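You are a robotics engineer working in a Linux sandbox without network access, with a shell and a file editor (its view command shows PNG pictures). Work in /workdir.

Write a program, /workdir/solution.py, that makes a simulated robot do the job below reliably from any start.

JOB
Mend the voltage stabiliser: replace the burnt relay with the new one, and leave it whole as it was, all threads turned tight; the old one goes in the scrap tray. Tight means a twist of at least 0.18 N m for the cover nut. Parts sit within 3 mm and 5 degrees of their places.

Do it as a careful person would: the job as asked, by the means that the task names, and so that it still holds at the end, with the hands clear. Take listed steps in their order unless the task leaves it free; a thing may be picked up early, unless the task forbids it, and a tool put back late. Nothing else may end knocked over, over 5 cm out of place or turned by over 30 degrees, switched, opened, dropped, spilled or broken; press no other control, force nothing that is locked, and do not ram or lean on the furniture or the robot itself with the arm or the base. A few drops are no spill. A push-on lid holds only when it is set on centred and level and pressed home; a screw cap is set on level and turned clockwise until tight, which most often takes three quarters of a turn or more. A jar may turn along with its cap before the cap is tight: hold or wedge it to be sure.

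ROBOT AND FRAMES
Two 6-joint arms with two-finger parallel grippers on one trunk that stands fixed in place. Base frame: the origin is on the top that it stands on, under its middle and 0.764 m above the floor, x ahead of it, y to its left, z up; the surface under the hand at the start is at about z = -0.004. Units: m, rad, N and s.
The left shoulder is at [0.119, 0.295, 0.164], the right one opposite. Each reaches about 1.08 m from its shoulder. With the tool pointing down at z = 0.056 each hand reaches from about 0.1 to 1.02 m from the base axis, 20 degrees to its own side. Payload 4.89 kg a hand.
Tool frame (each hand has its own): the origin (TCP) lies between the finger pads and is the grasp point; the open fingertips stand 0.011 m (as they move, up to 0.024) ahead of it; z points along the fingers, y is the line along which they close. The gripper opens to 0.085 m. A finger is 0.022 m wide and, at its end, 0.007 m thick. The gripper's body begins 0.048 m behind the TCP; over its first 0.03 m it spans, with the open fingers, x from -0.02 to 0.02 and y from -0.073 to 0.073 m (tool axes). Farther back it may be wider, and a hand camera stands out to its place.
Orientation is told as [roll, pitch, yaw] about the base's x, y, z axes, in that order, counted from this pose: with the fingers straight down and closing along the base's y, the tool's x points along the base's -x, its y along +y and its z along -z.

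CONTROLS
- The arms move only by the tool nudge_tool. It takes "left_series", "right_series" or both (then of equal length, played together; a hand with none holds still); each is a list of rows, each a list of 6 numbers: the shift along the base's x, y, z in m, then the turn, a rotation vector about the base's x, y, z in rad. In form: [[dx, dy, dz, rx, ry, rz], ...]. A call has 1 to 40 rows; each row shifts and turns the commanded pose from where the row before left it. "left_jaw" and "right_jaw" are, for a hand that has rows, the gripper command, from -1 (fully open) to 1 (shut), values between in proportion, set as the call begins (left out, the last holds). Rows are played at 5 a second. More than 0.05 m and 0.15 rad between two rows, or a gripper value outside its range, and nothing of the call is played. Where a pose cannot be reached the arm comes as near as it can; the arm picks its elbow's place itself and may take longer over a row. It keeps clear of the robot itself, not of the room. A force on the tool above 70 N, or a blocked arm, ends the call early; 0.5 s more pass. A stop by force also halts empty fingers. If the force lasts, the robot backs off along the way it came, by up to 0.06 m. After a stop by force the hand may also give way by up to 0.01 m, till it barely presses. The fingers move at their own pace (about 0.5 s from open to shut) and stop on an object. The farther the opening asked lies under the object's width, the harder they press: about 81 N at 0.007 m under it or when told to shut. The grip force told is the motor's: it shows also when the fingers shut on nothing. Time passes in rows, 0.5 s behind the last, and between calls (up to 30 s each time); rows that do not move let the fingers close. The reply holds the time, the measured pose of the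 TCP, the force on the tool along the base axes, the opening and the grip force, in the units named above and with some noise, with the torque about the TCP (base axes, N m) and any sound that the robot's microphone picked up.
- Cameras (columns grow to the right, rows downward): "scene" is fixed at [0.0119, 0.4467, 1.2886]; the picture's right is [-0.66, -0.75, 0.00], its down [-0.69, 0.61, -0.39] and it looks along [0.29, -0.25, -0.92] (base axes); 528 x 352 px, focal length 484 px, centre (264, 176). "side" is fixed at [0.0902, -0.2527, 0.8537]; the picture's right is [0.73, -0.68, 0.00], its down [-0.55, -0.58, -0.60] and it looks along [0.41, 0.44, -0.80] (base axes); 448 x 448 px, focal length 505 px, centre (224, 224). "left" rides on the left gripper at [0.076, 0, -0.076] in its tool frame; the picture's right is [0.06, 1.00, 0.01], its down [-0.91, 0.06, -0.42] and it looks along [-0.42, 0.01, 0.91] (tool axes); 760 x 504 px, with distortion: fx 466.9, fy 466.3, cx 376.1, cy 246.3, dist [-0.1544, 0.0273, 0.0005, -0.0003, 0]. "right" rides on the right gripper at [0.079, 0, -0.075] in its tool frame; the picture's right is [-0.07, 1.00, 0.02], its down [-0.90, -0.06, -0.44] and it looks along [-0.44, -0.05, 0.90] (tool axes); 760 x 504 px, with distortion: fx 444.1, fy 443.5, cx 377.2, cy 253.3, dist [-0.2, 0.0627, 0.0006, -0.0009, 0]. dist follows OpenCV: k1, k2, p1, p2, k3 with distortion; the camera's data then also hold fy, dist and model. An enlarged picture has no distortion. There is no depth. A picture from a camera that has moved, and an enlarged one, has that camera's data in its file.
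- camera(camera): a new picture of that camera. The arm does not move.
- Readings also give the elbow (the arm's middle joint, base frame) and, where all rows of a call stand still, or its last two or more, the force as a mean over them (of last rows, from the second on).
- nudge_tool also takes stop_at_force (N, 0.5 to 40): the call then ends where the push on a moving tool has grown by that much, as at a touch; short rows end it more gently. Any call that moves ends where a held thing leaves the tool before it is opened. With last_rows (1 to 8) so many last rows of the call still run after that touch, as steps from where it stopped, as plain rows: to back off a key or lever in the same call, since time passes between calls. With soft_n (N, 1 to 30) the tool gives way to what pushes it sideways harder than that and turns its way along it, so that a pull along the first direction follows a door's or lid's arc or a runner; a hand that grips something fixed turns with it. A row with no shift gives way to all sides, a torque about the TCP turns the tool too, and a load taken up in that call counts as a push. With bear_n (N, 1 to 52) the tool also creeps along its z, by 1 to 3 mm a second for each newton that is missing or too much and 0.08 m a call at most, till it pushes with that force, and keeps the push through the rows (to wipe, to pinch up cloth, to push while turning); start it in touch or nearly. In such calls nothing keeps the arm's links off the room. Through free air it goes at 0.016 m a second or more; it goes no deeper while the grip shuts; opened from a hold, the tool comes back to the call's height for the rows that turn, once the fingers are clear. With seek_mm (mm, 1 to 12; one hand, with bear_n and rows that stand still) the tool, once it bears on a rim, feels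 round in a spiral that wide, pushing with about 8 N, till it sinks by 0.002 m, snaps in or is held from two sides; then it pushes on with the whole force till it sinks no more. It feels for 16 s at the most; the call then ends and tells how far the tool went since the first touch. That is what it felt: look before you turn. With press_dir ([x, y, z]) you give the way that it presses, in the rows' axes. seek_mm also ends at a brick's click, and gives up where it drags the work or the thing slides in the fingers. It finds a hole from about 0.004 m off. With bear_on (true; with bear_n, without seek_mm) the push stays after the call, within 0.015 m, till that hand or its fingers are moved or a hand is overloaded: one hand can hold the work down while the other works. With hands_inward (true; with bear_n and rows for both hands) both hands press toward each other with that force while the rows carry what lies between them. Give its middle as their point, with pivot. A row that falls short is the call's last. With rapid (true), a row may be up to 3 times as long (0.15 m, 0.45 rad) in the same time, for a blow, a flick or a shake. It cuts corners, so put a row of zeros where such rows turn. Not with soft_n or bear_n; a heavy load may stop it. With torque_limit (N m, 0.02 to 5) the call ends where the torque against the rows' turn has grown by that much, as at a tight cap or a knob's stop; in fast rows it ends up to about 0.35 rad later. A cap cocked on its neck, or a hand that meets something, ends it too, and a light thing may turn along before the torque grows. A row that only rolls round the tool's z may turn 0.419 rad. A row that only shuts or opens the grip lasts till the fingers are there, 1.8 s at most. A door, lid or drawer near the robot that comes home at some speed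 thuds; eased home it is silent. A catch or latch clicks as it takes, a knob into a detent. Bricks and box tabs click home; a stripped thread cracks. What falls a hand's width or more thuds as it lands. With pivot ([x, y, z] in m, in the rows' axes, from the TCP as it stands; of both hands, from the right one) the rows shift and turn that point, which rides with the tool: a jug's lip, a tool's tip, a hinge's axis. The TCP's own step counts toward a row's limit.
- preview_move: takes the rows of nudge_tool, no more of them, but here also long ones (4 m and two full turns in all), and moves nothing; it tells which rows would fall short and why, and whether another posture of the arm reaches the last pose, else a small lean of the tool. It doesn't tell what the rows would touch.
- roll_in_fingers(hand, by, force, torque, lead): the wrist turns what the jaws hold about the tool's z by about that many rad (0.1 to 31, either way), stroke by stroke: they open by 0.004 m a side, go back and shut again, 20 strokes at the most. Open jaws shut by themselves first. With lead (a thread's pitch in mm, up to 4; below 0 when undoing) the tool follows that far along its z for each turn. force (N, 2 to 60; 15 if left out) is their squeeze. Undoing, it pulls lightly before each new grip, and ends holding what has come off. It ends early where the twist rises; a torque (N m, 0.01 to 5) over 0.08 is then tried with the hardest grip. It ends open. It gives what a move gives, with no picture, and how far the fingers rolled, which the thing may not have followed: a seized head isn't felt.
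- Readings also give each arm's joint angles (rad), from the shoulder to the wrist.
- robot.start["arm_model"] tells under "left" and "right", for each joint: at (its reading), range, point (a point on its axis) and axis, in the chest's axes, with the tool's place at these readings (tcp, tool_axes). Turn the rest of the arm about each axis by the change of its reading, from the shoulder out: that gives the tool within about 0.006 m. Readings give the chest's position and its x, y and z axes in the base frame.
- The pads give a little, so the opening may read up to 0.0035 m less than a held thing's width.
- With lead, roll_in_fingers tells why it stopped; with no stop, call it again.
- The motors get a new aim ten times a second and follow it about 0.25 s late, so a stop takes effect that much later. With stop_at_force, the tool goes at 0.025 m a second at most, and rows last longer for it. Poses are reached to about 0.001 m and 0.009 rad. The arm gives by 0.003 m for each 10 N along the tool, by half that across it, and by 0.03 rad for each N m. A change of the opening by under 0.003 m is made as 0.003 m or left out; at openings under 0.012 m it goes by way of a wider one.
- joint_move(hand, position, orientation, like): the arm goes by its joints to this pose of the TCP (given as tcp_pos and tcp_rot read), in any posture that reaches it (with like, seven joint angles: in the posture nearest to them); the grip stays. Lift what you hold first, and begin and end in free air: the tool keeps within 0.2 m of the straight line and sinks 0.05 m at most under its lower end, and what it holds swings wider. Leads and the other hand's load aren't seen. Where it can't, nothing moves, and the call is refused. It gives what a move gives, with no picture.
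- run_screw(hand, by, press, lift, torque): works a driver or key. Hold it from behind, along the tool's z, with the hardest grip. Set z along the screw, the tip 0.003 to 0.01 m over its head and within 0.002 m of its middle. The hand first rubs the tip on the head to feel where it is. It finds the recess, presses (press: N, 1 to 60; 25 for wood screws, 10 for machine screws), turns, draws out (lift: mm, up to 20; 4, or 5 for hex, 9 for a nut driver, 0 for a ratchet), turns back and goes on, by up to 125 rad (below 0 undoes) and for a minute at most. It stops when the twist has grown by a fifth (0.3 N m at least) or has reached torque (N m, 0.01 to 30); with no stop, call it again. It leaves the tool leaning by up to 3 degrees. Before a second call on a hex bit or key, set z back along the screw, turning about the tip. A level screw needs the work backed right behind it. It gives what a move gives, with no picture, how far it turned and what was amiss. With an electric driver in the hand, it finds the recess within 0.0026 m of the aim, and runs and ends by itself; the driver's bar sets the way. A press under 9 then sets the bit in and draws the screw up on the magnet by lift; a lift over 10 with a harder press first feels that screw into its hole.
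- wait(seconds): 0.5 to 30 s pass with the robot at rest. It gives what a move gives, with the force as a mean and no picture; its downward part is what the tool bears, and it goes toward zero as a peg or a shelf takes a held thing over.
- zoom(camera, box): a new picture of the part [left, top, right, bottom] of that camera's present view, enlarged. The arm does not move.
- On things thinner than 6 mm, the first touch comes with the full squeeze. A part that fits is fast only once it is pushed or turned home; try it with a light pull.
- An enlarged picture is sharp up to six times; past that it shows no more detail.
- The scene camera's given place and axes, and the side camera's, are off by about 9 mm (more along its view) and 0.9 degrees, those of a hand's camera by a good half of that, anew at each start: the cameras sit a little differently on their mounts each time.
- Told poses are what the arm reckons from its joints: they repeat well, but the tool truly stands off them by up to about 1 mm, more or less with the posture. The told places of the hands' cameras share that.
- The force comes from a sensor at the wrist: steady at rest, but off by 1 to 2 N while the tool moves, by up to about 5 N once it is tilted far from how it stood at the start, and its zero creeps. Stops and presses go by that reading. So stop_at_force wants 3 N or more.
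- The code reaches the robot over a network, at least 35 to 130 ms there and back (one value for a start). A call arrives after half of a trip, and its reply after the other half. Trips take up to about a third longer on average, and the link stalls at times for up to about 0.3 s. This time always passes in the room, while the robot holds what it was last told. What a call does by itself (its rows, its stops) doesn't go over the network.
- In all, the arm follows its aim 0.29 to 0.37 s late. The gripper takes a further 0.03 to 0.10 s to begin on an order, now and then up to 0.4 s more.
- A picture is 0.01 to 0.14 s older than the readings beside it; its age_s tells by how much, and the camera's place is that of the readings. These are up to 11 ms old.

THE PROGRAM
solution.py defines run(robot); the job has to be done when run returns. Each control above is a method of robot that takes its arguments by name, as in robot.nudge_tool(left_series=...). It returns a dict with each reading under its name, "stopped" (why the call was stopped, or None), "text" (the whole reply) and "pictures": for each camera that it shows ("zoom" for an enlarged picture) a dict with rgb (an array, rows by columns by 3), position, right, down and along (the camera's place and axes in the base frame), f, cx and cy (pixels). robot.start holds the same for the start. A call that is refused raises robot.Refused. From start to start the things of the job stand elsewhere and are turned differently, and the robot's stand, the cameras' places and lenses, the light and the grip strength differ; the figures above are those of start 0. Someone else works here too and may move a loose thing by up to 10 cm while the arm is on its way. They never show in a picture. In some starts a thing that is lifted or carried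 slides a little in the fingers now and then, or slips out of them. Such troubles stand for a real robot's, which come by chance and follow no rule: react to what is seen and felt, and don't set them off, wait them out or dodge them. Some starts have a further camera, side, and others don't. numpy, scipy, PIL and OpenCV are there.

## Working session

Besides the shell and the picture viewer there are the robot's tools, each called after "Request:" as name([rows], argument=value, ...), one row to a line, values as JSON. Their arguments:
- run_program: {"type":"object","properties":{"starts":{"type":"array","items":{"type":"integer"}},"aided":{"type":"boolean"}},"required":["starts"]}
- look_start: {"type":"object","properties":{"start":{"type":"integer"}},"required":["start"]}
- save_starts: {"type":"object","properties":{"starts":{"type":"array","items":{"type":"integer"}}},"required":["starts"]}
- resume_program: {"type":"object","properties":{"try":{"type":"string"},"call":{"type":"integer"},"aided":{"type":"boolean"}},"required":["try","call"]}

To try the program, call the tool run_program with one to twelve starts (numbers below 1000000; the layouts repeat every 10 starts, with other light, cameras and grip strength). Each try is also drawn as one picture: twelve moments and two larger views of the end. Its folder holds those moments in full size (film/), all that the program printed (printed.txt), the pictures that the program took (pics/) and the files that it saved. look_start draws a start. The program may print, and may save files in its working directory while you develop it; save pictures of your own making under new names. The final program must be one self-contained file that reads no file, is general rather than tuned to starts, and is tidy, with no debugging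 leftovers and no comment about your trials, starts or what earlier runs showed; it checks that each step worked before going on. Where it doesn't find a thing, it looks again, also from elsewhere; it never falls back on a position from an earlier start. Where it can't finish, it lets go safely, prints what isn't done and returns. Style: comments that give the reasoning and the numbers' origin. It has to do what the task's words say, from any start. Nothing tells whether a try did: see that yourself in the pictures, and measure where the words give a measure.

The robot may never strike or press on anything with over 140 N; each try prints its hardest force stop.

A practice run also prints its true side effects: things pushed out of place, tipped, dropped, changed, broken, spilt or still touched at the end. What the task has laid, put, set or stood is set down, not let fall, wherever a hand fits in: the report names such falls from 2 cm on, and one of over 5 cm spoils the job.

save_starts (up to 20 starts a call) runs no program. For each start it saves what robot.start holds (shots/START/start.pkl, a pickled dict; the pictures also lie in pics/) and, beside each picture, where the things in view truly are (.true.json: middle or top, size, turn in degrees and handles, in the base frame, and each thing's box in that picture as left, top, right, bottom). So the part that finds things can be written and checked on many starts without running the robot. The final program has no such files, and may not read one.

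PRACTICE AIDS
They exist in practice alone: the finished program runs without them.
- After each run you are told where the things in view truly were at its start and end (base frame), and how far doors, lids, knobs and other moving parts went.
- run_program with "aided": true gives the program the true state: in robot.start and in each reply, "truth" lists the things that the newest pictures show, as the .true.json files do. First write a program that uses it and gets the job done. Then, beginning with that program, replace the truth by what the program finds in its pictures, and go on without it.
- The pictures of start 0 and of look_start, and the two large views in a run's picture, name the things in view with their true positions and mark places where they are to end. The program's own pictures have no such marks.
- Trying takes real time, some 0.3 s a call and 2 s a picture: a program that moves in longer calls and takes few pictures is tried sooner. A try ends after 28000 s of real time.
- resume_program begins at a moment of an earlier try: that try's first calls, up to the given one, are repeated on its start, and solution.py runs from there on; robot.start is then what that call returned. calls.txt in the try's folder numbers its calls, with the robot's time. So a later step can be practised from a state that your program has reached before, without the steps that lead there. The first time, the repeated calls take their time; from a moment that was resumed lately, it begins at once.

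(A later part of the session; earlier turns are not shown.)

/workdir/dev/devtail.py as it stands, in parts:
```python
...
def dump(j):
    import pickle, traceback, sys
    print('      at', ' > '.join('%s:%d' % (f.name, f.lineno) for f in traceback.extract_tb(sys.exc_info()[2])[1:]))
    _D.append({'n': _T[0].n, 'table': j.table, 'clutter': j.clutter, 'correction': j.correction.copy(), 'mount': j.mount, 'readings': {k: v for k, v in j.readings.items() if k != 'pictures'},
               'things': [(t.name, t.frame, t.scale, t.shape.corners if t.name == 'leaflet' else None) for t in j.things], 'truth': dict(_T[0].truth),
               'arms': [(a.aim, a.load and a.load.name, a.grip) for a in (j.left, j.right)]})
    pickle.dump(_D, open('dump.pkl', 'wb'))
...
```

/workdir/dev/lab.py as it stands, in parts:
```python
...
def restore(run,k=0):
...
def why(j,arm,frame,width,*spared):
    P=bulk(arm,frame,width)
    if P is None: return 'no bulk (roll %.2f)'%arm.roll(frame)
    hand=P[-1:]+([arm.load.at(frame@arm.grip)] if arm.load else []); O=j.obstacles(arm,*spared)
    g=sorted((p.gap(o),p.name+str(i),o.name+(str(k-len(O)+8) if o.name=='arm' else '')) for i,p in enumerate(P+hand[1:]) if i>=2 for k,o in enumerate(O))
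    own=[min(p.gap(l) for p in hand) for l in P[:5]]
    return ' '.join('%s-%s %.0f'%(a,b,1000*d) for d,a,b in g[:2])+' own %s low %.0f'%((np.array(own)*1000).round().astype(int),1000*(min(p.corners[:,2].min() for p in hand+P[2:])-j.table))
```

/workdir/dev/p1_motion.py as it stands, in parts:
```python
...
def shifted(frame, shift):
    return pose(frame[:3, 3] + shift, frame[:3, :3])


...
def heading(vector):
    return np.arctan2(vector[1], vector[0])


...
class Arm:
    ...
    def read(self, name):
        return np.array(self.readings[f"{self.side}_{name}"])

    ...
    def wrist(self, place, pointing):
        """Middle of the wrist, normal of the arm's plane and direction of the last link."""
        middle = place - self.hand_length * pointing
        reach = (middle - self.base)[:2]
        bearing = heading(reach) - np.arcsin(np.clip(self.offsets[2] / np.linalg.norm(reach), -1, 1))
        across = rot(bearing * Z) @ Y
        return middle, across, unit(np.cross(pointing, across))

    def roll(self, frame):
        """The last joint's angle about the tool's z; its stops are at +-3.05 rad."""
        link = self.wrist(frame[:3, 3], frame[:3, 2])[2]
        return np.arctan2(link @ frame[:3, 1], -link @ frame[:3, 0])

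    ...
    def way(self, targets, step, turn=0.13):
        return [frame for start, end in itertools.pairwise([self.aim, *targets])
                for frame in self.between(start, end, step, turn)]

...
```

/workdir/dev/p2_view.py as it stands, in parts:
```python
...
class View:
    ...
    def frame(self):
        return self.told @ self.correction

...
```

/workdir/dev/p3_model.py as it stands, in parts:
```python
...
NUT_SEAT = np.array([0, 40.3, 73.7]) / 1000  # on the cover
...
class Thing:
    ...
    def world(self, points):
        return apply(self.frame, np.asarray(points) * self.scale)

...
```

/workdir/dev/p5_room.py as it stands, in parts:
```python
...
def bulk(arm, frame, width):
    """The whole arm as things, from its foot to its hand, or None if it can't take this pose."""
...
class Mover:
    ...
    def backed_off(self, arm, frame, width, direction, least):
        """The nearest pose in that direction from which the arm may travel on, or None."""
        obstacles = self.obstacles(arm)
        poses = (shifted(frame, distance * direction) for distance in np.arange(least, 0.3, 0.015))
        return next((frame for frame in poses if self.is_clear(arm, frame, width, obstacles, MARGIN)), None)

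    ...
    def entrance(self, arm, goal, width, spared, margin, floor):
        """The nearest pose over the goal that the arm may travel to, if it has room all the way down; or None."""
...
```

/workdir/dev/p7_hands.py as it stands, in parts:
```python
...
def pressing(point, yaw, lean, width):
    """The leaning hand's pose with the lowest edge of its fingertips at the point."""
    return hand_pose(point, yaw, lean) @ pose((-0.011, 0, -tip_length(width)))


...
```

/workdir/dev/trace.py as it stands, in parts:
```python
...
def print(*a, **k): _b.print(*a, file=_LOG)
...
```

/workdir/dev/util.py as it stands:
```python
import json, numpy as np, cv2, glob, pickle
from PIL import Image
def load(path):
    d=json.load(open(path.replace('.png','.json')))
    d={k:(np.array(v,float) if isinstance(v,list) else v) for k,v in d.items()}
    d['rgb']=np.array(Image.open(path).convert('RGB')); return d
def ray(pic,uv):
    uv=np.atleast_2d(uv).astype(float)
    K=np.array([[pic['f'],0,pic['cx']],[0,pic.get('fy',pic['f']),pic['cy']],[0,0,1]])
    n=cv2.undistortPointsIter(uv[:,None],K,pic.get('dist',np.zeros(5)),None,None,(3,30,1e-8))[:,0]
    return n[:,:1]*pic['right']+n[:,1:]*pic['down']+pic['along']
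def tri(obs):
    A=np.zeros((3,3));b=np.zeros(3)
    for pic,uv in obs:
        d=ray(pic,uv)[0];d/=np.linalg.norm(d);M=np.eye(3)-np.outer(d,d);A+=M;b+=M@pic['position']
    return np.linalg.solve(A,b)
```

```bash
cd /workdir; cat dev/p4_fit.py
```

```text
# ----------------------------------------------- fitting shapes to pictures

RANDOM = np.random.default_rng(0)


def lookup(image, pixels):
    pixels = pixels.astype(np.float32)
    return cv2.remap(image, pixels[..., 0], pixels[..., 1], cv2.INTER_LINEAR, borderMode=cv2.BORDER_REPLICATE)


def drawn_edges(view, samples, frames, scale):
    """For each of many poses: the samples' pixels, outward directions, colours, and which of them show."""
    seen_from = (inv(view.frame) @ frames).astype(np.float32)
    axes, origins = seen_from[:, :3, :3].transpose(0, 2, 1), seen_from[:, None, :3, 3]
    places, first, second, colours = samples.astype(np.float32).transpose(1, 0, 2)
    points = places * np.float32(scale) @ axes + origins
    eyes = -(origins @ seen_from[:, :3, :3])[:, 0] / np.float32(scale)
    first_faces, second_faces = [eyes @ normal.T > np.sum(normal * places, axis=1) for normal in (first, second)]
    outline = first_faces != second_faces
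    crease = first_faces & second_faces & (np.sum(first * second, axis=1) < 0.5)
    outward = unit(np.cross(points, np.cross(first, second) @ axes)[..., :2])
    pixels = view.centre + view.f * points[..., :2] / np.maximum(points[..., 2:], 0.01)
    shows = (outline | crease) & (lookup(view.valid, pixels) > 0)
    return pixels, np.where(first_faces[..., None], outward, -outward), colours * outline[..., None], shows


def edge_strength(steps, colours):
    """Near 1 for a clear edge. Where the part's colour is known the step must go the right way."""
    return np.where(colours.any(axis=-1), np.sum(steps * colours, axis=-1), 2.5 * np.linalg.norm(steps, axis=-1))


def edges_found(view, thing, others, reach):
    """Looks across each visible edge, by reach metres both ways, for where it lies in the picture."""
    pixels, outward, colours, shows = (a[0] for a in drawn_edges(view, thing.shape.samples, thing.frame[None], thing.scale))
    points = thing.world(thing.shape.samples[:, 0])
    for other in [thing, *others]:
        shows[shows] = ~other.shape.hides(other.local(points[shows]), other.local(view.place))
    points, pixels, outward, colours = points[shows], pixels[shows], outward[shows], colours[shows]
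    if len(points) < 4:
        return None
    pixel_size = np.linalg.norm(points - view.place, axis=1).mean() / view.f
    span = max(reach / pixel_size, 2.0)
    stride = max(0.5, span / 12)
    across = np.arange(-span - 2 * stride, span + 2.01 * stride, stride)
    lines = pixels[:, None] + across[:, None] * outward[:, None]
    along = outward[:, None, ::-1] * (1, -1)
    image = view.blurred(0)
    profiles = sum(lookup(image, lines + shift * along) for shift in (-2, 0, 2)) / 3  # evens out the grain
    steps = (profiles[:, :-4] - profiles[:, 4:]) / profiles.mean(axis=1, keepdims=True)
    strength, across = edge_strength(steps, colours[:, None]), across[3:-3]
    before, middle, after = strength[:, :-2], strength[:, 1:-1], strength[:, 2:]
    merit = np.tanh(np.maximum(2 * middle, 0)) * (middle >= np.maximum(before, after))
    best = np.arange(len(points)), np.argmax(merit * (1 - 0.6 * (across / span) ** 2), axis=1)
    bend = np.minimum(before[best] - 2 * middle[best] + after[best], -1e-6)
    offsets = across[best[1]] + stride * np.clip((before[best] - after[best]) / (2 * bend), -0.5, 0.5)
    # The edge must lie in the plane through the camera and the line that was found.
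    found = pixels + offsets[:, None] * outward
    normals = unit(np.cross(view.rays(found), view.rays(found + along[:, 0])))
    misses = np.sum((points - view.place) * normals, axis=1)
    return points, normals, misses, merit[best], np.full(len(points), pixel_size), np.where(colours.any(axis=1), 1, 0.4)


# The ways in which a fit may move a thing: rows of shift, turn (base axes) and growth.
FREE, LEVEL, SLIDING, GROWING = (np.eye(7)[rows] for rows in ([0, 1, 2, 3, 4, 5], [0, 1, 2, 5], [0, 1, 5], [0, 1, 5, 6]))


def fit(thing, views, freedom, others=(), reaches=(0.004, 0.003, 0.002, 0.001, 0.001)):
    """Pulls the shape onto the pictures' edges, and notes what share of its edges is really there."""
    for reach in reaches:
        found = [edges for view in views if (edges := edges_found(view, thing, others, reach))]
        if not found:
            return thing.at(thing.frame)
        points, normals, misses, merit, pixel_size, telling = (np.concatenate(column) for column in zip(*found))
        levers = points - thing.frame[:3, 3]
        effect = np.column_stack([normals, np.cross(levers, normals), np.sum(levers * normals, axis=1)]) @ freedom.T
        size = np.linalg.norm(levers, axis=1).mean()
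        damping = np.diag(0.05 * freedom ** 2 @ np.r_[np.ones(3), np.full(4, size ** 2)])
        change = np.zeros(len(freedom))
        for width in np.linspace(0.6, 0.2, 5) * reach:
            weights = merit ** 2 / (1 + ((misses + effect @ change) / np.maximum(width, pixel_size / 2)) ** 2)
            change = -np.linalg.solve((effect.T * weights) @ effect + damping, (effect.T * weights) @ misses)
        change = change @ freedom
        thing = thing.at(pose(thing.frame[:3, 3] + change[:3], rot(change[3:6]) @ thing.frame[:3, :3]),
                         thing.scale * np.exp(np.clip(change[6], -0.05, 0.05)))
    hits = merit ** 2 * (np.abs(misses) < np.maximum(1.5 * pixel_size, 0.0007))
    thing.share, thing.evidence = np.average(hits, weights=telling), telling @ (hits - 0.3)
    return thing


def in_sight(view, points, others):
    seen = lookup(view.valid, view.project(points)) > 0
    for other in others:
        flat = other.local(points.reshape(-1, 3))
        eye = other.local(view.place)
        passing = np.linalg.norm(np.cross(unit(flat - eye), other.shape.mark - eye), axis=1) < other.shape.radius
        seen.ravel()[passing] &= ~other.shape.hides(flat[passing], eye)
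    return seen


def spots(thing, views, area, heights, others):
    """Places where all views show a blob of the colour and size of the thing's first part."""
    step = thing.shape.mark_width / 3
    xs, ys = (np.arange(low, high + step, step) for low, high in zip(*area))
    places = np.stack(np.meshgrid(xs, ys, heights, indexing="ij"), axis=-1).reshape(len(xs), -1, 3)
    total, count = 0.0, 0.7
    for view in views:
        width = thing.shape.mark_width * view.f * 0.85 / (view.place[2] - np.mean(heights)) / 2
        inner, outer = (cv2.GaussianBlur(view.blurred(1), (0, 0), share * width) for share in (0.25, 0.9))
        blobs = np.tanh(np.log(inner / outer) @ np.float32(thing.shape.colour))
        seen = in_sight(view, places, others)
        total, count = total + seen * lookup(blobs, view.project(places) / 2), count + seen
    merit = (total / count).reshape(len(xs), len(ys), -1)
    peaks = (merit * (merit == ndimage.maximum_filter(merit, 5))).ravel()
    best = np.argsort(-peaks)[:8]
    return places.reshape(-1, 3)[best[peaks[best] >= 0.4 * peaks.max()]]


def likeness(thing, frames, views, grain, others):
    """How well each of many poses agrees with the pictures, blurred to the given grain in metres."""
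    total, count = 0.0, 0.1 * len(thing.shape.few_samples)
    marks = frames[:, :3, :3] @ thing.shape.mark + frames[:, :3, 3]
    for view in views:
        seen = in_sight(view, marks[None], others)[0]
        if seen.any():
            step = max(1.0, grain * view.f / np.median(np.linalg.norm(marks[seen] - view.place, axis=1)))
            halvings = min(int(np.log2(step) + 0.3), 4)
            pixels, outward, colours, shows = drawn_edges(view, thing.shape.few_samples, frames, thing.scale)
            inner, outer = (lookup(view.blurred(halvings), (pixels + way * outward) / 2 ** halvings)
                            for way in (-step, step))
            strength = np.tanh(edge_strength(2 * (inner - outer) / (inner + outer), colours))
            weights = shows * seen[:, None] * np.where((colours == np.float32(thing.shape.colour)).all(axis=-1), 1, 0.4)
            total, count = total + np.sum(weights * strength, axis=1), count + weights.sum(axis=1)
    return np.zeros(len(frames)) + total / count


def set_on(thing, axes, z):
    """The height of the thing's origin when, turned like this, it rests on the level z."""
    return z - thing.scale * (axes[..., 2, :] @ thing.shape.corners.T).min(axis=-1)


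def shaken(frames, shape, amount, freedom):
    """Poses of the shape's first part, each moved at random by up to about that many metres."""
    moves = RANDOM.normal(0, amount, (len(frames), len(freedom))) @ freedom * RANDOM.uniform(0.1, 1.2, (len(frames), 1))
    frames = frames.copy()
    frames[:, :3, 3] += moves[:, :3]
    frames[:, :3, :3] = rot(1.5 * moves[:, 3:6] / shape.radius) @ frames[:, :3, :3]
    return frames


def rough_search(thing, views, area, table, freedom, others):
    """The likeliest poses within the area, best first, and their likeness: many tries, bettered step by step."""
    shape, resting = thing.shape, freedom is not FREE
    turns = rot(np.outer(np.linspace(0, 2 * np.pi, 24, endpoint=False), Z))
    axes = (turns[:, None] @ shape.rests).reshape(-1, 3, 3)
    heights = np.unique((set_on(thing, axes, table) + axes[:, 2] @ shape.mark * thing.scale).round(3))
    if not resting:
        axes = np.concatenate([axes, rot(RANDOM.normal(0, 0.3, (288, 3))) @ np.resize(axes, (288, 3, 3))])
        heights = np.arange(heights[0], heights[-1] + 0.085, 0.006)  # at most, it lies on the cover or the stud
    slack = int(shape.mark_length / shape.mark_width / 2)  # a blob may lie anywhere along a long part
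    frames = np.array([pose(mark + turned[:, 0] * n * shape.mark_width, turned)
                       for mark in spots(thing, views, area, heights, others)
                       for turned in axes for n in range(-slack, slack + 1)])
    to_origin = pose(-shape.mark * thing.scale)
    if resting:
        frames[:, 2, 3] = set_on(thing, frames[:, :3, :3], table) + frames[:, 2, :3] @ shape.mark * thing.scale
    coarsest = max(0.004, shape.mark_width / 8)
    merit = np.concatenate([likeness(thing, batch @ to_origin, views, coarsest, others)
                            for batch in np.array_split(frames, 1 + len(frames) // 1000)])
    for keep, fineness in ((64, 1), (48, 1), (32, 1), (24, 0.7), (16, 0.7), (12, 0.5), (12, 0.5)):
        kept = frames[np.argsort(-merit)[:keep]]
        frames = shaken(np.repeat(kept, 20, axis=0), shape, coarsest * fineness, freedom)
        frames[::20] = kept
        merit = likeness(thing, frames @ to_origin, views, coarsest * fineness, others).reshape(-1, 20)
        frames, merit = frames[merit.argmax(axis=1) + 20 * np.arange(len(merit))], merit.max(axis=1)
    return [(thing.at(frames[i] @ to_origin), merit[i]) for i in np.argsort(-merit)]


def best_fit(guesses, views, freedom, others):
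    """Fits can catch on wrong edges, so the best one is shaken and turned over until that gains nothing."""
    best = None
    for _ in range(6):
        found = max((fit(guess, views, freedom, others) for guess in guesses), key=lambda thing: thing.evidence)
        if best and found.evidence < best.evidence + 3:
            break
        best, to_mark = found, pose(found.shape.mark * found.scale)
        frames = list(shaken(np.array([best.frame @ to_mark] * 10), best.shape, 0.004, freedom) @ inv(to_mark))
        for turn in best.shape.lookalikes:
            frame = best.frame @ to_mark @ pose(axes=turn) @ inv(to_mark)
            frames.append(at_height(frame, set_on(best, frame[:3, :3], best.corners[:, 2].min())))
        guesses = [best.at(frame) for frame in frames]
    return best


def search(thing, views, area, table, freedom, others=()):
    """The pose within the area that the pictures bear out best."""
    return best_fit([guess for guess, _ in rough_search(thing, views, area, table, freedom, others)], views, freedom, others)


def righted(thing, up):
    """The thing's pose after the least turn about its first part that makes the direction up point upward."""
    turn = Rotation.align_vectors([Z], [up])[0].as_matrix()
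    return pose(thing.mark, turn) @ pose(-thing.mark) @ thing.frame


def settled(thing, views, table, others):
    """A fit that takes the thing to rest on the table, or else to be level, if the pictures agree as well."""
    free = fit(thing, views, FREE, others)
    frame = righted(free, max([*free.frame[:3, :3].T, *-free.frame[:3, :3].T], key=lambda axis: axis[2]))
    on_table = at_height(frame, set_on(thing, frame[:3, :3], table))
    for guess, freedom in ((on_table, SLIDING), (frame, LEVEL)):
        if abs(guess[2, 3] - frame[2, 3]) < 0.003:
            found = fit(thing.at(guess), views, freedom, others)
            if found.share > 0.9 * free.share:
                return found
    return free


def find_leaflet(views, table):
    """The leaflet is a large printed sheet that leans back: the slanting plane with the most features on it."""
    points = []
    for first, second in itertools.pairwise(views):
        a, b = matches(first, second)
        places, misses = triangulate(first, a, second, b)
        points.append(places[(misses < 0.002) & (places[:, 2] > table + 0.02) & (places[:, 2] < table + 0.3)])
    points = np.concatenate(points)
    trios = points[RANDOM.integers(len(points), size=(500, 3))]
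    normals = unit(np.cross(trios[:, 1] - trios[:, 0], trios[:, 2] - trios[:, 0]))
    on_plane = np.abs(points @ normals.T - np.sum(trios[:, 0] * normals, axis=1)) < 0.003
    points = points[on_plane[:, np.argmax(on_plane.sum(axis=0) * (np.abs(np.abs(normals[:, 2]) - 0.5) < 0.35))]]
    if len(points) < 60:
        raise Trouble("the leaflet wasn't found")
    middle = np.median(points, axis=0)
    normal = np.linalg.svd(points - points.mean(axis=0), full_matrices=False)[2][2]
    frame = level(*middle[:2], table, heading(-normal * normal[2]))  # x points to its back
    x, y, z = 1000 * apply(inv(frame), points).T
    foot, top = np.polyval(np.polyfit(z, x, 1), (0, 275)) - 5
    # It is 420 mm wide and 265 mm high; its blank margins may lie on either side of the print.
    low, high = np.percentile(y, (2, 98))
    ends = min(low - 20, high - 410), max(high + 20, low + 410)
    corners = [(depth, end, height) for end in ends for depth, height in ((foot, 0), (top, 275), (top + 30, 275), (top + 30, 0))]
    return Thing("leaflet", solid(4, np.array(corners)), frame)


def find_clutter(views, area, table, known):
    """Spots of the table with something small and dark on them, such as a lead."""
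    xs, ys = (np.arange(low, high, 0.004) for low, high in zip(*area))
    places = np.stack(np.meshgrid(xs, ys, [table], indexing="ij"), axis=-1)[:, :, 0]
    shade = np.max([in_sight(view, places, ()) * lookup(view.blurred(1), view.project(places) / 2).mean(axis=-1)
                    for view in views], axis=0)  # the brightest view drops the arm's moving shadow
    dark = places[shade < 0.6 * ndimage.grey_closing(shade, 7)]
    return dark[np.min([thing.distance(dark) for thing in known], axis=0) > 0.03]
```

```bash
cd /workdir; cat dev/lab.py dev/devtail.py dev/trace.py dev/build.py dev/ed.py; cat tr.sh dev/tr.sh 2>/dev/null; cat tmp/t11.py | head -60; ls runs | tail -30
```

```text
import sys,os,glob,json,pickle,time
sys.path.insert(0,'/workdir/dev')
from util import load
for _f in sorted(glob.glob('/workdir/dev/p[0-9]_*.py')): exec(compile(open(_f).read(),_f,'exec'))
np.set_printoptions(suppress=True,linewidth=200,precision=2)
def shots(run,cam='right',zoom=False):
    """(picture, reply) of a run, in order"""
    log=pickle.load(open(run+'/log.pkl','rb'))
    files=[f for f in sorted(glob.glob(run+'/pics/*.png'))][-len(log):]
    out=[]
    for f,l in zip(files,log):
        kind=f.split('_')[-1][:-4]; assert kind==(l['kw']['camera'] if l['name']=='camera' else 'zoom'),(f,l['kw'])
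        if l['kw']['camera']==cam and (zoom or kind!='zoom'):
            l['file']=f; l['T']={t['name']:t for t in l.get('truth') or []}; out.append((load(f),l))
    return out
def tool(l,side='right'):
    return pose(l[side+'_tcp_pos'],Rotation.from_euler('xyz',l[side+'_tcp_rot']).as_matrix()@np.diag([-1.,1,-1]))
def truth_frame(t):
    return level(*t['centre'][:2],t['foot_top_z'][0],np.radians(t['yaw']))
def overlay(view,things,k=1,crop=None,size=None,gain=1.0):
    im=cv2.resize(view.rgb,None,fx=k,fy=k,interpolation=cv2.INTER_CUBIC); im=np.clip(im*gain,0,255).astype(np.uint8)
    cs,_=cv2.findContours(cv2.resize(view.valid,None,fx=k,fy=k),cv2.RETR_LIST,cv2.CHAIN_APPROX_NONE); cv2.drawContours(im,cs,-1,(0,120,255),1)
    for t in things:
        px,o,c,sh=(a[0] for a in drawn_edges(view,t.shape.samples,t.frame[None],t.scale)); P=t.world(t.shape.samples[:,0])
        for u in things: sh&=~u.shape.hides(u.local(P),u.local(view.place))
        for p in px[sh]: cv2.circle(im,tuple(int(round(x)) for x in (p+0.5)*k-0.5),1,(0,255,0),-1)
    if crop is not None:
        p=view.project(crop.corners)*k; c=(p.min(0)+p.max(0))/2; h=np.ptp(p,axis=0).max()*0.7
        im=cv2.warpAffine(im,np.array([[1,0,h-c[0]],[0,1,h-c[1]]])*size/2/h,(size,size),flags=cv2.INTER_AREA)
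    return im
def grid(ims,cols,out='/workdir/tmp/m.png',scale=1):
    h=max(i.shape[0] for i in ims); w=max(i.shape[1] for i in ims); W=np.zeros((h*-(-len(ims)//cols),w*cols,3),np.uint8)
    for k,i in enumerate(ims): W[k//cols*h:k//cols*h+i.shape[0],k%cols*w:k%cols*w+i.shape[1]]=i
    cv2.imwrite(out,cv2.resize(W,None,fx=scale,fy=scale,interpolation=cv2.INTER_AREA)[...,::-1])
def measure(parts,frame,scale,views,spacing=1.5,reaches=(0.004,0.003,0.002,0.0015,0.001,0.0007),only=None):
    """fit each part's bounds"""
    parts=[(c.copy(),col) for c,col in parts]
    for reach in reaches:
        whole=Thing('w',Shape(50,*parts),frame,scale)
        for i,(c,col) in enumerate(parts):
            if only and i not in only: continue
            t=Thing('p',Shape(spacing,(c,col)),frame,scale)
            f=[e for v in views if (e:=edges_found(v,t,[whole],reach))]
            if not f: continue
            P,N,m,w,ps=(np.concatenate(x) for x in zip(*f)); lo,hi=c.min(0),c.max(0); fr=(t.local(P)*1000-lo)/(hi-lo); n=N@frame[:3,:3]
            thin=hi[2]-lo[2]<0.2
            if thin: fr[:,2]=0.5
            J=np.c_[n*(1-fr),n*fr]; d=np.zeros(6)
            for wd in np.linspace(.6,.2,5)*reach:
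                W=w**2/(1+((m+J@d)/wd)**2); d=-np.linalg.solve((J.T*W)@J+0.3*np.eye(6),(J.T*W)@m)
            d=d*1000/scale; parts[i]=(lo+d[:3]+(c-lo)/(hi-lo)*(hi+d[3:]-lo-d[:3]),col)
    return parts
def bounds(parts):
    for c,_ in parts: print('  ',np.c_[c.min(0),c.max(0)].round(1).ravel(),'mid',((c.min(0)+c.max(0))/2).round(2)[:2])
def perr(t,tr):
    c=t.corners; lo,hi=t.shape.corners.min(0),t.shape.corners.max(0)
    if t.shape is CHASSIS: lo[2]=0
    return (t.world((lo+hi)/2)-tr['centre'])*1000
def yawerr(a,b,per=360): return (np.degrees(a)-b+per/2)%per-per/2
def dataset(s):
    S=shots(f'/workdir/runs/015_start{s}'); d=np.load(f'/workdir/tmp/C{s}.npz'); C=d['C']; T={}
    for p,l in S: T.update(l['T'])
    M=mount_of(s)
    return [View(p,C,hand_parts(cam_pose(p)@inv(M),0.085)) for p,l in S],float(d['zt']),T,T['stabiliser chassis']['size'][0]/.1775
def cam_pose(p): return pose(p['position'],Rotation.from_matrix(np.column_stack([p['right'],p['down'],p['along']])).as_matrix())
def mount_of(s,side='right'):
    st=pickle.load(open(f'/workdir/shots/{s}/start.pkl','rb')); return inv(tool(st,side))@cam_pose(st['pictures'][side])
def lying(T,sc):
    t=T['new relay']; R=rot(np.radians(t['yaw'])*Z)@rot(-np.pi/2*Y)
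    return Thing('r',NEW_RELAY,pose(t['centre']-R@Z*0.0217*sc,R),sc)
def check(t): return ''
def hand_parts(t,w): return [apply(t,p) for p in finger_boxes(w)]

def restore(run,k=0):
    d=pickle.load(open(run+'/dump.pkl','rb'))[k]
    class R: Refused=KeyError
    r=R(); r.start=d['readings']; j=Job(r); j.table,j.clutter,j.mount=d['table'],d['clutter'],d['mount']; j.correction[:]=d['correction']
    by={t.name:t for t in (j.chassis,j.cover,j.nut,j.old,j.new,j.tray)}
    for n,f,sc,c in d['things']:
        t=by.get(n) or Thing(n,solid(4,c*1000)); t.frame,t.scale=f,sc; j.things.append(t)
    for a,(aim,l,g) in zip((j.left,j.right),d['arms']): a.aim,a.load,a.grip=aim,by.get(l),g
    j.d=d; return j
def why(j,arm,frame,width,*spared):
    P=bulk(arm,frame,width)
    if P is None: return 'no bulk (roll %.2f)'%arm.roll(frame)
    hand=P[-1:]+([arm.load.at(frame@arm.grip)] if arm.load else []); O=j.obstacles(arm,*spared)
    g=sorted((p.gap(o),p.name+str(i),o.name+(str(k-len(O)+8) if o.name=='arm' else '')) for i,p in enumerate(P+hand[1:]) if i>=2 for k,o in enumerate(O))
    own=[min(p.gap(l) for p in hand) for l in P[:5]]
    return ' '.join('%s-%s %.0f'%(a,b,1000*d) for d,a,b in g[:2])+' own %s low %.0f'%((np.array(own)*1000).round().astype(int),1000*(min(p.corners[:,2].min() for p in hand+P[2:])-j.table))

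_T = [None]
def check(t):
    """error against the truth, in mm and degrees"""
    r = _T[0]
    names = {'box':'stabiliser cover','cover':'stabiliser cover','chassis':'stabiliser chassis','nut':'cover nut','tray':'scrap tray'}
    tr = r.truth.get(names.get(t.name, t.name))
    lo, hi = t.shape.corners.min(0), t.shape.corners.max(0)
    if t.shape is CHASSIS: lo[2] = 0
    c = t.world((lo+hi)/2); me = '@%s tilt %.0f' % ((c*1000).round().astype(int), np.degrees(tilt(t.frame)))
    if not tr: return me
    yaw = heading(t.frame[:,0]) if tilt(t.frame) < 1 else heading(-t.frame[:,2])
    return me + ' ERR %s yaw %.1f truetilt %s' % (((c-tr['centre'])*1000).round(1), (np.degrees(yaw)-tr['yaw']+90) % 180-90, tr['tilt'])
_D = []
def dump(j):
    import pickle, traceback, sys
    print('      at', ' > '.join('%s:%d' % (f.name, f.lineno) for f in traceback.extract_tb(sys.exc_info()[2])[1:]))
    _D.append({'n': _T[0].n, 'table': j.table, 'clutter': j.clutter, 'correction': j.correction.copy(), 'mount': j.mount, 'readings': {k: v for k, v in j.readings.items() if k != 'pictures'},
               'things': [(t.name, t.frame, t.scale, t.shape.corners if t.name == 'leaflet' else None) for t in j.things], 'truth': dict(_T[0].truth),
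               'arms': [(a.aim, a.load and a.load.name, a.grip) for a in (j.left, j.right)]})
    pickle.dump(_D, open('dump.pkl', 'wb'))
_run = run
def run(robot):
    import pickle, traceback, time
    np.set_printoptions(suppress=True, linewidth=200)
    _T[0] = robot = _Trace(robot)
    try: _run(robot)
    except Exception: print(traceback.format_exc()); raise
    finally:
        pickle.dump(robot.log, open('log.pkl','wb')); print('cpu', time.process_time())
        L = [l.strip()[:110] for l in open('trace.txt') if l.startswith(('Beginning','Not done','The stab','FORCED'))]; _b.print(' | '.join(L[:4]+L[4:][-2:]))

# ---- development tracing
import builtins as _b
_LOG = open('trace.txt', 'w', buffering=1)
def print(*a, **k): _b.print(*a, file=_LOG)
class _Trace:
    def __init__(s, robot):
        s._r = robot; s.start = dict(robot.start); s.Refused = robot.Refused; s.n = 0; s.truth = {}; s.log=[]
        if 'arm_model' not in s.start: s.start['arm_model'] = _ARM_MODEL
        s._take(robot.start)
    def _take(s, rep):
        for x in rep.get('truth') or []: s.truth[x['name']] = x
    def __getattr__(s, name):
        f = getattr(s._r, name)
        def call(**kw):
            try: rep = f(**kw)
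            except s.Refused as e:
                print('REFUSED', name, e); raise
            s.n += 1; s._take(rep)
            if name in ('camera','zoom'):
                s.log.append({'n':s.n,'name':name,'kw':kw,**{k:v for k,v in rep.items() if k not in('pictures','text')}})
                return rep
            if name == 'preview_move':
                print('#%d preview'%s.n, rep['text'][:110]); return rep
            h = 'left' if 'left_series' in kw or kw.get('hand')=='left' else 'right'
            o = {k:(round(v,3) if isinstance(v,float) else v) for k,v in kw.items() if 'series' not in k and k!='hand'}
            ex = [l for l in rep['text'].split('\n') if not l.startswith(('left_','right_','chest','clock','right joints','left joints'))]
            ex = ' | '.join(ex).replace('the force on the tool changed by as much as was asked; the commanded pose now lies on the row\'s line, as far along as the tool got','TOUCH')
            print('#%d t%.0f %s %s'%(s.n,rep['clock'],name[:5],h[0]), rep[h+'_tcp_pos'], rep[h+'_tcp_rot'], 'F', rep[h+'_force'], 'T', rep[h+'_wrist_torque'], 'w', rep[h+'_gripper_width'], rep[h+'_finger_force'], o or '', ex, ('OTHER %s' % f2) if np.linalg.norm(f2 := rep[('right' if h == 'left' else 'left') + '_force']) > 5 else '')
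            return rep
        return call
_ARM_MODEL = {'left': {'at': [-0.44, -0.15586, 0.00017, 1.78826, 1.63171, 1.57149, -0.43947], 'range': [[-2.96706, 2.96706], [-1.65806, 1.95477], [0.0, 0.0], [0.03491, 2.86234], [-1.15192, 4.76475], [-2.96706, 2.96706], [-3.05433, 3.05433]], 'point': [[0.06, 0.42, 0.0], [0.1188, 0.2951, 0.0], [0.1188, 0.2951, 0.0], [0.0033, 0.3856, 0.4199], [0.3572, 0.5522, 0.3958], [0.4114, 0.4373, 0.3958], [0.5017, 0.48, 0.2957]], 'axis': [[0.0, 0.0, -1.0], [-0.426, 0.9047, 0.0], [0.0, 0.0, 0.0], [-0.426, 0.9047, 0.0], [0.426, -0.9047, 0.0], [0.9047, 0.426, -0.0006], [0.0008, -0.0004, 1.0]], 'slides': [False, False, False, False, False, False, False], 'tcp': [0.5016, 0.48, 0.1537], 'tool_axes': [[-1.0, -0.0005, 0.0008], [-0.0005, 1.0, 0.0004], [-0.0008, 0.0004, -1.0]]}, 'right': {'at': [0.54, 0.17942, 0.0, 1.54985, 1.72857, 1.57097, 0.53931], 'range': [[-2.96706, 2.96706], [-1.65806, 1.95477], [0.0, 0.0], [0.03491, 2.86234], [-1.15192, 4.76475], [-2.96706, 2.96706], [-3.05433, 3.05433]], 'point': [[0.06, -0.42, 0.0], [-0.0109, -0.3016, 0.0], [-0.0109, -0.3016, 0.0], [0.1215, -0.375, 0.4182], [0.4535, -0.176, 0.3563], [0.3882, -0.0671, 0.3563], [0.4739, -0.0157, 0.2563]], 'axis': [[0.0, 0.0, 1.0], [-0.5141, 0.8577, 0.0], [0.0, 0.0, 0.0], [-0.5141, 0.8577, 0.0], [0.5141, -0.8577, 0.0], [-0.8577, -0.5141, 0.0007], [-0.0005, -0.0005, -1.0]], 'slides': [False, False, False, False, False, False, False], 'tcp': [0.4738, -0.0158, 0.1142], 'tool_axes': [[-1.0, -0.0007, 0.0005], [-0.0007, 1.0, -0.0005], [-0.0005, -0.0005, -1.0]]}}
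import sys,glob,re
mode=sys.argv[1] if len(sys.argv)>1 else 'dev'
s=''.join(open(f).read() for f in sorted(glob.glob('/workdir/dev/p[0-9]_*.py')))
if mode=='final': s=''.join(l for l in s.splitlines(True) if not l.rstrip().endswith('# DEV'))
else:
    s+=open('/workdir/dev/trace.py').read()+'\n'
    for extra in sys.argv[2:]: s+=open(extra).read()+'\n'
    s+=open('/workdir/dev/devtail.py').read()
compile(s,'solution.py','exec'); open('/workdir/solution.py','w').write(s); print(len(s.splitlines()),'lines')
def sub(name, *pairs):
    import glob
    p = glob.glob('/workdir/dev/%s_*.py' % name)[0]; s = open(p).read()
    for a, b in zip(pairs[::2], pairs[1::2]):
        assert s.count(a) == 1, (s.count(a), a)
        s = s.replace(a, b)
    open(p, 'w').write(s)
def redef(name, head, text):
    """replace the def that begins with this line"""
    import glob, re
    p = glob.glob('/workdir/dev/%s_*.py' % name)[0]; L = open(p).read().split('\n')
    i = [k for k, l in enumerate(L) if l.strip().startswith(head)]; assert len(i) == 1, (head, i); i = i[0]
    ind = len(L[i]) - len(L[i].lstrip()); j = i + 1
    while j < len(L) and (not L[j].strip() or len(L[j]) - len(L[j].lstrip()) > ind): j += 1
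    while not L[j - 1].strip(): j -= 1
    if not text:
        while j < len(L) and not L[j].strip(): j += 1
    open(p, 'w').write('\n'.join(L[:i] + (text.strip('\n').split('\n') if text else []) + L[j:]))
#!/bin/bash
# tr.sh RUN  : the trace without the plain calls
grep -v '^#' runs/$1/trace.txt | uniq | cut -c1-${2:-170}
exec(open('/workdir/dev/lab.py').read())
class R: Refused=KeyError
def setpose(j,a,f,w):
    j.readings[a.side+'_tcp_pos']=f[:3,3]; j.readings[a.side+'_tcp_rot']=Rotation.from_matrix(f[:3,:3]@np.diag([-1.,1,-1])).as_euler('xyz'); j.readings[a.side+'_gripper_width']=w; a.resync()
def job(s):
    r=R(); r.start=pickle.load(open(f'shots/{s}/start.pkl','rb')); j=Job(r); f=f'tmp/stock{s}.pkl'
    if not os.path.exists(f):
        W,zt,T,sc=dataset(s); j.table=zt; j.take_stock(W[:7]); pickle.dump((zt,j.clutter,[(t.name,t.frame,t.scale,t.shape.corners) for t in j.things]),open(f,'wb'))
    j.table,j.clutter,th=pickle.load(open(f,'rb')); by={t.name:t for t in (j.chassis,j.cover,j.nut,j.old,j.new,j.tray)}; j.things=[]
    for n,fr,sc,c in th:
        t=by.get(n) or Thing(n,solid(4,c*1000)); t.frame,t.scale=fr,sc; j.things.append(t)
    for a in (j.left,j.right): setpose(j,a,HOME[a.side],OPEN)
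    return j
if __name__=='__main__':
  for s in range(10,20):
    j=self=job(s); o=j.entrance(j.right,j.at_nut(AWAY),NUT_OPENING,[j.nut,j.cover,j.chassis],0.012,0); setpose(j,j.right,o,NUT_OPENING)
    points = self.cover.world([(x, y, NUT_SEAT[2]) for x, y in ((-0.065, -0.045), (-0.068, -0.025), (0, -0.048))])
    goals = [((i,turn,lean),pressing(point, heading(self.cover.world(NUT_SEAT) - point) + turn, lean, 0)) for lean in (0.75, 0.6) for i,point in enumerate(points) for turn in (-0.4, 0, -0.8, 0.4, 0.8)]
    for m in (0.018,0.01):
        ok=[(k,g) for k,g in goals if j.entrance(j.left,g,0,[j.cover,j.chassis],m,0) is not None]
        if ok: break
    msg=''
    if ok:
        setpose(j,j.left,ok[0][1],0); setpose(j,j.right,j.at_nut(AWAY),NUT_OPENING); msg=(m,len(ok),ok[0][0],np.round(j.free_rolls(),1))
    # the pull and the tray
    j=self=job(s); j.things=j.besides(j.cover,j.nut,j.new); left,right=j.left,j.right
    edge, yaw = self.chassis.world((0.079, SEAT[1], 0.0196)), heading(-self.chassis.frame[:, 0])
    g=pressing(edge,yaw,0.52,0.05); a=j.entrance(right,g,0.05,[j.chassis,j.old],0,0) is not None; setpose(j,right,g,0.05)
    b=[int(j.entrance(left,grasp_of(j.old,0,sl),0.051,[j.old],0,0) is not None) for sl in (0.36,0.31,0.42)]
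    setpose(j,right,HOME['right'],OPEN); c=[]
    for rv,sl in (((0,0,0),0.36),((0,0,0),-0.35),((0,1,0),np.pi/2+0.35),((0,1,0),np.pi/2-0.35)):
        j.old.frame=pose((0.4,0,0.2),rot(np.array(rv)*np.pi/2)); g=grasp_of(j.old,0,sl); setpose(j,left,g,0.033); left.load,left.grip=j.old,inv(g)@j.old.frame
        c.append((float(g[2,0].round(2)),[sum(j.entrance(left,f@inv(left.grip),0.033,(),0,-0.001) is not None for f in j.standings(left,[j.tray.mark+d*unit((j.tray.mark-left.base)*(1,1,0))],j.table+TRAY_FLOOR)) for d in (0,0.018)]))
    print(s,msg,'pull',a,b,'tray',c)
015_start13
015_start14
015_start15
015_start16
015_start17
015_start18
015_start19
016_start3
017_start0
017_start5
017_start6
018_start0
018_start5
018_start6
019_start0
019_start1
019_start2
019_start5
019_start6
019_start7
020_start1
020_start2
020_start3
020_start4
020_start5
020_start6
020_start7
020_start8
020_start9
021_start7
```

```bash
cd /workdir; for r in 3 8 4 6; do echo "--- $r"; dev/tr.sh 020_start$r 150 | tail -14; done; cat > tmp/u1.py <<'E'
exec(open('/workdir/dev/lab.py').read())
def why2(j,arm,frame,width,*spared):
    P=bulk(arm,frame,width)
    if P is None:
        middle, across, link = arm.wrist(frame[:3, 3], frame[:3, 2])
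        span = middle - arm.last_link * link - arm.offsets[2] * across - arm.base
        return 'no bulk roll %.2f reach %.3f len %.3f'%(arm.roll(frame),np.linalg.norm((middle-arm.base)[:2]),np.linalg.norm(span))
    c=np.concatenate([p.corners for p in P[2:]])
    return why(j,arm,frame,width,*spared)+' span %s %s'%(c.min(0),c.max(0))
if __name__=='__main__':
    j=self=restore('runs/020_start3',0)
    print([(t.name,t.frame[:3,3]) for t in j.things])
    points = self.cover.world([(x, y, NUT_SEAT[2]) for x, y in ((-0.065, -0.045), (-0.068, -0.025), (0, -0.048))])
    goals = [((i,turn,lean),pressing(point, heading(self.cover.world(NUT_SEAT) - point) + turn, lean, 0)) for lean in (0.75, 0.6) for i,point in enumerate(points) for turn in (-0.4, 0, -0.8, 0.4, 0.8)]
    for m in (0.018,0.01):
        for k,g in goals:
            e=j.entrance(j.left,g,0,[j.cover,j.chassis],m,0.001)
            if e is not None:
                print(m,k,e[:3,3],j.left.roll(e))
                for f in j.left.way([e],0.03):
                    b=j.backed_off(j.left,f,0,Z,0)
                    if b is None: print('   ',f[:3,3],why2(j,j.left,f,0),'|',why2(j,j.left,shifted(f,0.28*Z),0))
    D=pickle.load(open('runs/020_start8/dump.pkl','rb'))
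    for k in range(len(D)):
        j=restore('runs/020_start8',k); print(k,j.right.aim[:3,3],why2(j,j.right,j.right.aim,j.right.width))
E
python tmp/u1.py
```

```text
--- 3
   refit cover 0.73 218 @[351 203  50] tilt 0 ERR [ 0.8 -0.1 -0.8] yaw 0.2 truetilt 0
   refit nut 0.84 90 @[390 211  82] tilt 0 ERR [ 0.5  0.6 -0.9] yaw 20.0 truetilt 0
Beginning afresh: the left hand has no room to get there.
      at take_nut_off:1390 > reach_for_nut:1311 > hold_cover:1303 > approach:888
   refit cover 0.73 218 @[351 203  50] tilt 0 ERR [ 0.8 -0.1 -0.8] yaw 0.2 truetilt 0
   refit nut 0.72 97 @[390 211  82] tilt 0 ERR [ 0.6  0.5 -0.8] yaw 18.7 truetilt 0
Beginning afresh: the left hand has no room to get there.
      at take_nut_off:1390 > reach_for_nut:1311 > hold_cover:1303 > approach:888
   refit cover 0.74 223 @[351 203  50] tilt 0 ERR [ 0.9 -0.1 -0.9] yaw 0.2 truetilt 0
   refit nut 0.87 94 @[390 211  82] tilt 0 ERR [ 0.7  0.6 -1. ] yaw 19.9 truetilt 0
Beginning afresh: the left hand has no room to get there.
      at take_nut_off:1390 > reach_for_nut:1311 > hold_cover:1303 > approach:888
Not done: take the nut off; take the cover off; put the burnt relay in the scrap tray; plug the new relay in; put the cover on; screw the nut tight.
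cpu 55.730237623
--- 8
   glance cover 0.88 66 @[264 137  47] tilt 0 ERR [-0.2  0.3 -0. ] yaw 0.0 truetilt 0
   grip cover 0.59 20 moved -0.4 was @[449  84 158] tilt 0 ERR [-0.7 -0.7 -0.1] yaw 0.0 truetilt 0
   refit cover 0.80 252 @[449  85  53] tilt 0 ERR [-0.7  0.6 -1.1] yaw -0.0 truetilt 0
== done: put the cover on 878.3
   refit cover 0.79 246 @[449  85  53] tilt 0 ERR [-0.7  0.7 -1. ] yaw -0.0 truetilt 0
   refit nut 0.70 94 @[520 -83   7] tilt 0 ERR [-0.4  0.1 -0.2] yaw -29.4 truetilt 0
   glance nut 0.69 30 @[520 -83   7] tilt 0 ERR [-0.4 -0.2 -0.2] yaw -30.7 truetilt 0
   grip nut 0.55 12 moved 0.4 was @[482  62 127] tilt 0 ERR [ 0.1  0.2 -0.2] yaw -29.1 truetilt 0
   twists 0.02 [0.18 0.46 0.55] gap 0.0
   refit cover 0.74 204 @[450  84  53] tilt 0 ERR [-0.1 -0.1 -0.8] yaw 0.5 truetilt 0
   refit nut 0.74 103 @[481  60  85] tilt 0 ERR [-0.9  0.5  0.4] yaw 48.8 truetilt 0
== done: screw the nut tight 1063.8
The stabiliser is mended.
cpu 76.331259496
--- 4
Beginning afresh: the camera couldn't get a view.
      at scrap_old_relay:1460 > look_round:963 > look_at:958
Beginning afresh: the camera couldn't get a view.
      at scrap_old_relay:1460 > look_round:963 > look_at:958
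Beginning afresh: the camera couldn't get a view.
      at scrap_old_relay:1460 > look_round:963 > look_at:958
Beginning afresh: the camera couldn't get a view.
      at scrap_old_relay:1460 > look_round:963 > look_at:958
Beginning afresh: the camera couldn't get a view.
      at scrap_old_relay:1460 > look_round:963 > look_at:958
Beginning afresh: the camera couldn't get a view.
      at scrap_old_relay:1460 > look_round:963 > look_at:958
Not done: put the burnt relay in the scrap tray; plug the new relay in; put the cover on; screw the nut tight.
cpu 35.299504683
--- 6
   refit new relay 0.77 174 @[ 206 -141    7] tilt 90 ERR [-0.1  0.2  0.4] yaw -0.1 truetilt 90
   glance new relay 0.72 54 @[ 206 -141    7] tilt 90 ERR [0.1 0.1 0.4] yaw 0.0 truetilt 90
   refit new relay 0.77 174 @[ 206 -141    7] tilt 90 ERR [ 0.  -0.3  0.4] yaw -0.3 truetilt 90
   glance new relay 0.72 54 @[ 206 -141    7] tilt 90 ERR [ 0.2 -0.5  0.4] yaw -0.1 truetilt 90
   refit new relay 0.75 167 @[ 186 -141    7] tilt 90 ERR [ 0.5 -0.1  0.4] yaw -0.3 truetilt 90
   glance new relay 0.74 58 @[ 186 -141    7] tilt 90 ERR [ 0.8 -0.1  0.4] yaw -0.3 truetilt 90
   refit new relay 0.77 177 @[ 185 -140    7] tilt 90 ERR [ 0.3 -0.2  0.4] yaw -0.3 truetilt 90
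   glance new relay 0.76 60 @[ 185 -140    7] tilt 90 ERR [ 0.3 -0.2  0.4] yaw -0.6 truetilt 90
   refit new relay 0.75 167 @[ 186 -141    7] tilt 90 ERR [0.8 0.2 0.4] yaw -0.3 truetilt 90
   glance new relay 0.74 58 @[ 186 -141    7] tilt 90 ERR [ 0.8 -0.   0.4] yaw -0.4 truetilt 90
   refit new relay 0.74 164 @[ 185 -141    7] tilt 90 ERR [0.1 0.2 0.4] yaw -0.5 truetilt 90
   glance new relay 0.75 59 @[ 185 -141    7] tilt 90 ERR [0.1 0.2 0.4] yaw -0.6 truetilt 90
Not done: stand the new relay up; take the nut off; take the cover off; put the burnt relay in the scrap tray; plug the new relay in; put the cover on
cpu 45.036327427
[('leaflet', array([ 0.63,  0.09, -0.  ])), ('chassis', array([ 0.35,  0.2 , -0.  ])), ('cover', array([0.35, 0.2 , 0.  ])), ('nut', array([0.39, 0.21, 0.07])), ('burnt relay', array([0.35, 0.16, 0.02])), ('new relay', array([ 0.28, -0.06, -0.  ])), ('scrap tray', array([ 0.21,  0.38, -0.  ]))]
0.018 (2, 0, 0.75) [0.3  0.19 0.13] -0.814858761144128
    [0.33 0.26 0.17] hand7-hand -7 arm6-arm5 37 own [113  71  69 128  54] low 134 span [-0.3   0.18  0.13] [0.35 0.57 0.57] | hand7-hand 17 hand7-arm6 28 own [247 125 229 141  61] low 129 span [-0.33  0.18  0.13] [0.35 0.58 0.72]
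    [0.32 0.24 0.16] hand7-hand 2 hand7-cover 33 own [104  73  76 117  54] low 136 span [-0.27  0.15  0.13] [0.34 0.6  0.6 ] | hand7-hand 8 hand7-arm5 13 own [233 113 206 141  62] low 130 span [-0.33  0.15  0.13] [0.34 0.63 0.7 ]
    [0.31 0.22 0.14] hand7-hand 13 hand7-cover 30 own [117  91  83 106  50] low 122 span [-0.23  0.12  0.12] [0.33 0.59 0.63] | hand7-arm5 0 hand7-arm6 11 own [222 104 199 140  60] low 131 span [-0.32  0.12  0.13] [0.33 0.66 0.68]
0.018 (2, 0.4, 0.75) [0.3  0.19 0.13] -1.4140688319092856
    [0.32 0.24 0.16] hand7-hand -12 arm6-arm5 3 own [144 139 138 128  52] low 136 span [-0.23  0.09  0.13] [0.35 0.59 0.63] | hand7-hand 8 hand7-arm5 17 own [256 141 196 134  52] low 137 span [-0.29  0.09  0.13] [0.35 0.64 0.7 ]
    [0.31 0.21 0.14] hand7-hand 6 arm6-arm6 17 own [158 149 159 125  50] low 122 span [-0.2   0.05  0.12] [0.34 0.58 0.64] | hand7-arm5 -5 hand7-arm6 8 own [248 135 204 133  50] low 139 span [-0.27  0.05  0.14] [0.34 0.65 0.68]
0.01 (2, 0, 0.75) [0.3  0.19 0.13] -0.814858761144128
    [0.33 0.26 0.17] hand7-hand -7 arm6-arm5 37 own [113  71  69 128  54] low 134 span [-0.3   0.18  0.13] [0.35 0.57 0.57] | hand7-hand 17 hand7-arm6 28 own [247 125 229 141  61] low 129 span [-0.33  0.18  0.13] [0.35 0.58 0.72]
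    [0.32 0.24 0.16] hand7-hand 2 hand7-cover 33 own [104  73  76 117  54] low 136 span [-0.27  0.15  0.13] [0.34 0.6  0.6 ] | hand7-hand 8 hand7-arm5 13 own [233 113 206 141  62] low 130 span [-0.33  0.15  0.13] [0.34 0.63 0.7 ]
    [0.31 0.22 0.14] hand7-hand 13 hand7-cover 30 own [117  91  83 106  50] low 122 span [-0.23  0.12  0.12] [0.33 0.59 0.63] | hand7-arm5 0 hand7-arm6 11 own [222 104 199 140  60] low 131 span [-0.32  0.12  0.13] [0.33 0.66 0.68]
0.01 (2, 0.4, 0.75) [0.3  0.19 0.13] -1.4140688319092856
    [0.32 0.24 0.16] hand7-hand -12 arm6-arm5 3 own [144 139 138 128  52] low 136 span [-0.23  0.09  0.13] [0.35 0.59 0.63] | hand7-hand 8 hand7-arm5 17 own [256 141 196 134  52] low 137 span [-0.29  0.09  0.13] [0.35 0.64 0.7 ]
    [0.31 0.21 0.14] hand7-hand 6 arm6-arm6 17 own [158 149 159 125  50] low 122 span [-0.2   0.05  0.12] [0.34 0.58 0.64] | hand7-arm5 -5 hand7-arm6 8 own [248 135 204 133  50] low 139 span [-0.27  0.05  0.14] [0.34 0.65 0.68]
0 [ 0.28 -0.14  0.06] hand7-burnt relay 62 hand7-nut 94 own [ 71 179 211 141  56] low 20 span [-0.13 -0.52  0.04] [ 0.35 -0.02  0.65]
1 [ 0.27 -0.15  0.07] hand7-chassis 61 arm6-leaflet 106 own [174  90 123 146  51] low 30 span [-0.03 -0.48  0.04] [ 0.44 -0.12  0.65]
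2 [ 0.2  -0.1   0.07] hand7-cover 65 hand7-post 69 own [ 61 161 174 142  59] low 30 span [-0.17 -0.55  0.05] [ 0.29 -0.03  0.65]
3 [ 0.2 -0.1  0.1] hand7-new relay 4 hand7-chassis 61 own [ 75 162 173 144  60] low 77 span [-0.2  -0.57  0.08] [ 0.29 -0.03  0.64]
4 [ 0.2  -0.1   0.13] hand7-new relay 35 hand7-leaflet 67 own [ 91 162 175 145  60] low 107 span [-0.21 -0.59  0.11] [ 0.29 -0.03  0.64]
5 [ 0.2  -0.1   0.16] hand7-new relay 65 hand7-leaflet 77 own [109 162 180 146  60] low 137 span [-0.23 -0.6   0.14] [ 0.29 -0.03  0.63]
6 [ 0.2  -0.1   0.19] hand7-new relay 78 hand7-post 83 own [128 162 188 145  58] low 144 span [-0.24 -0.61  0.14] [ 0.29 -0.03  0.63]
7 [ 0.2  -0.1   0.22] hand7-post 83 arm6-arm2 96 own [148 162 196 143  59] low 142 span [-0.25 -0.62  0.14] [ 0.29 -0.03  0.62]
8 [ 0.2  -0.1   0.25] hand7-cover 73 hand7-post 83 own [169  62 196 141  58] low 141 span [-0.25 -0.62  0.14] [ 0.29 -0.03  0.62]
```

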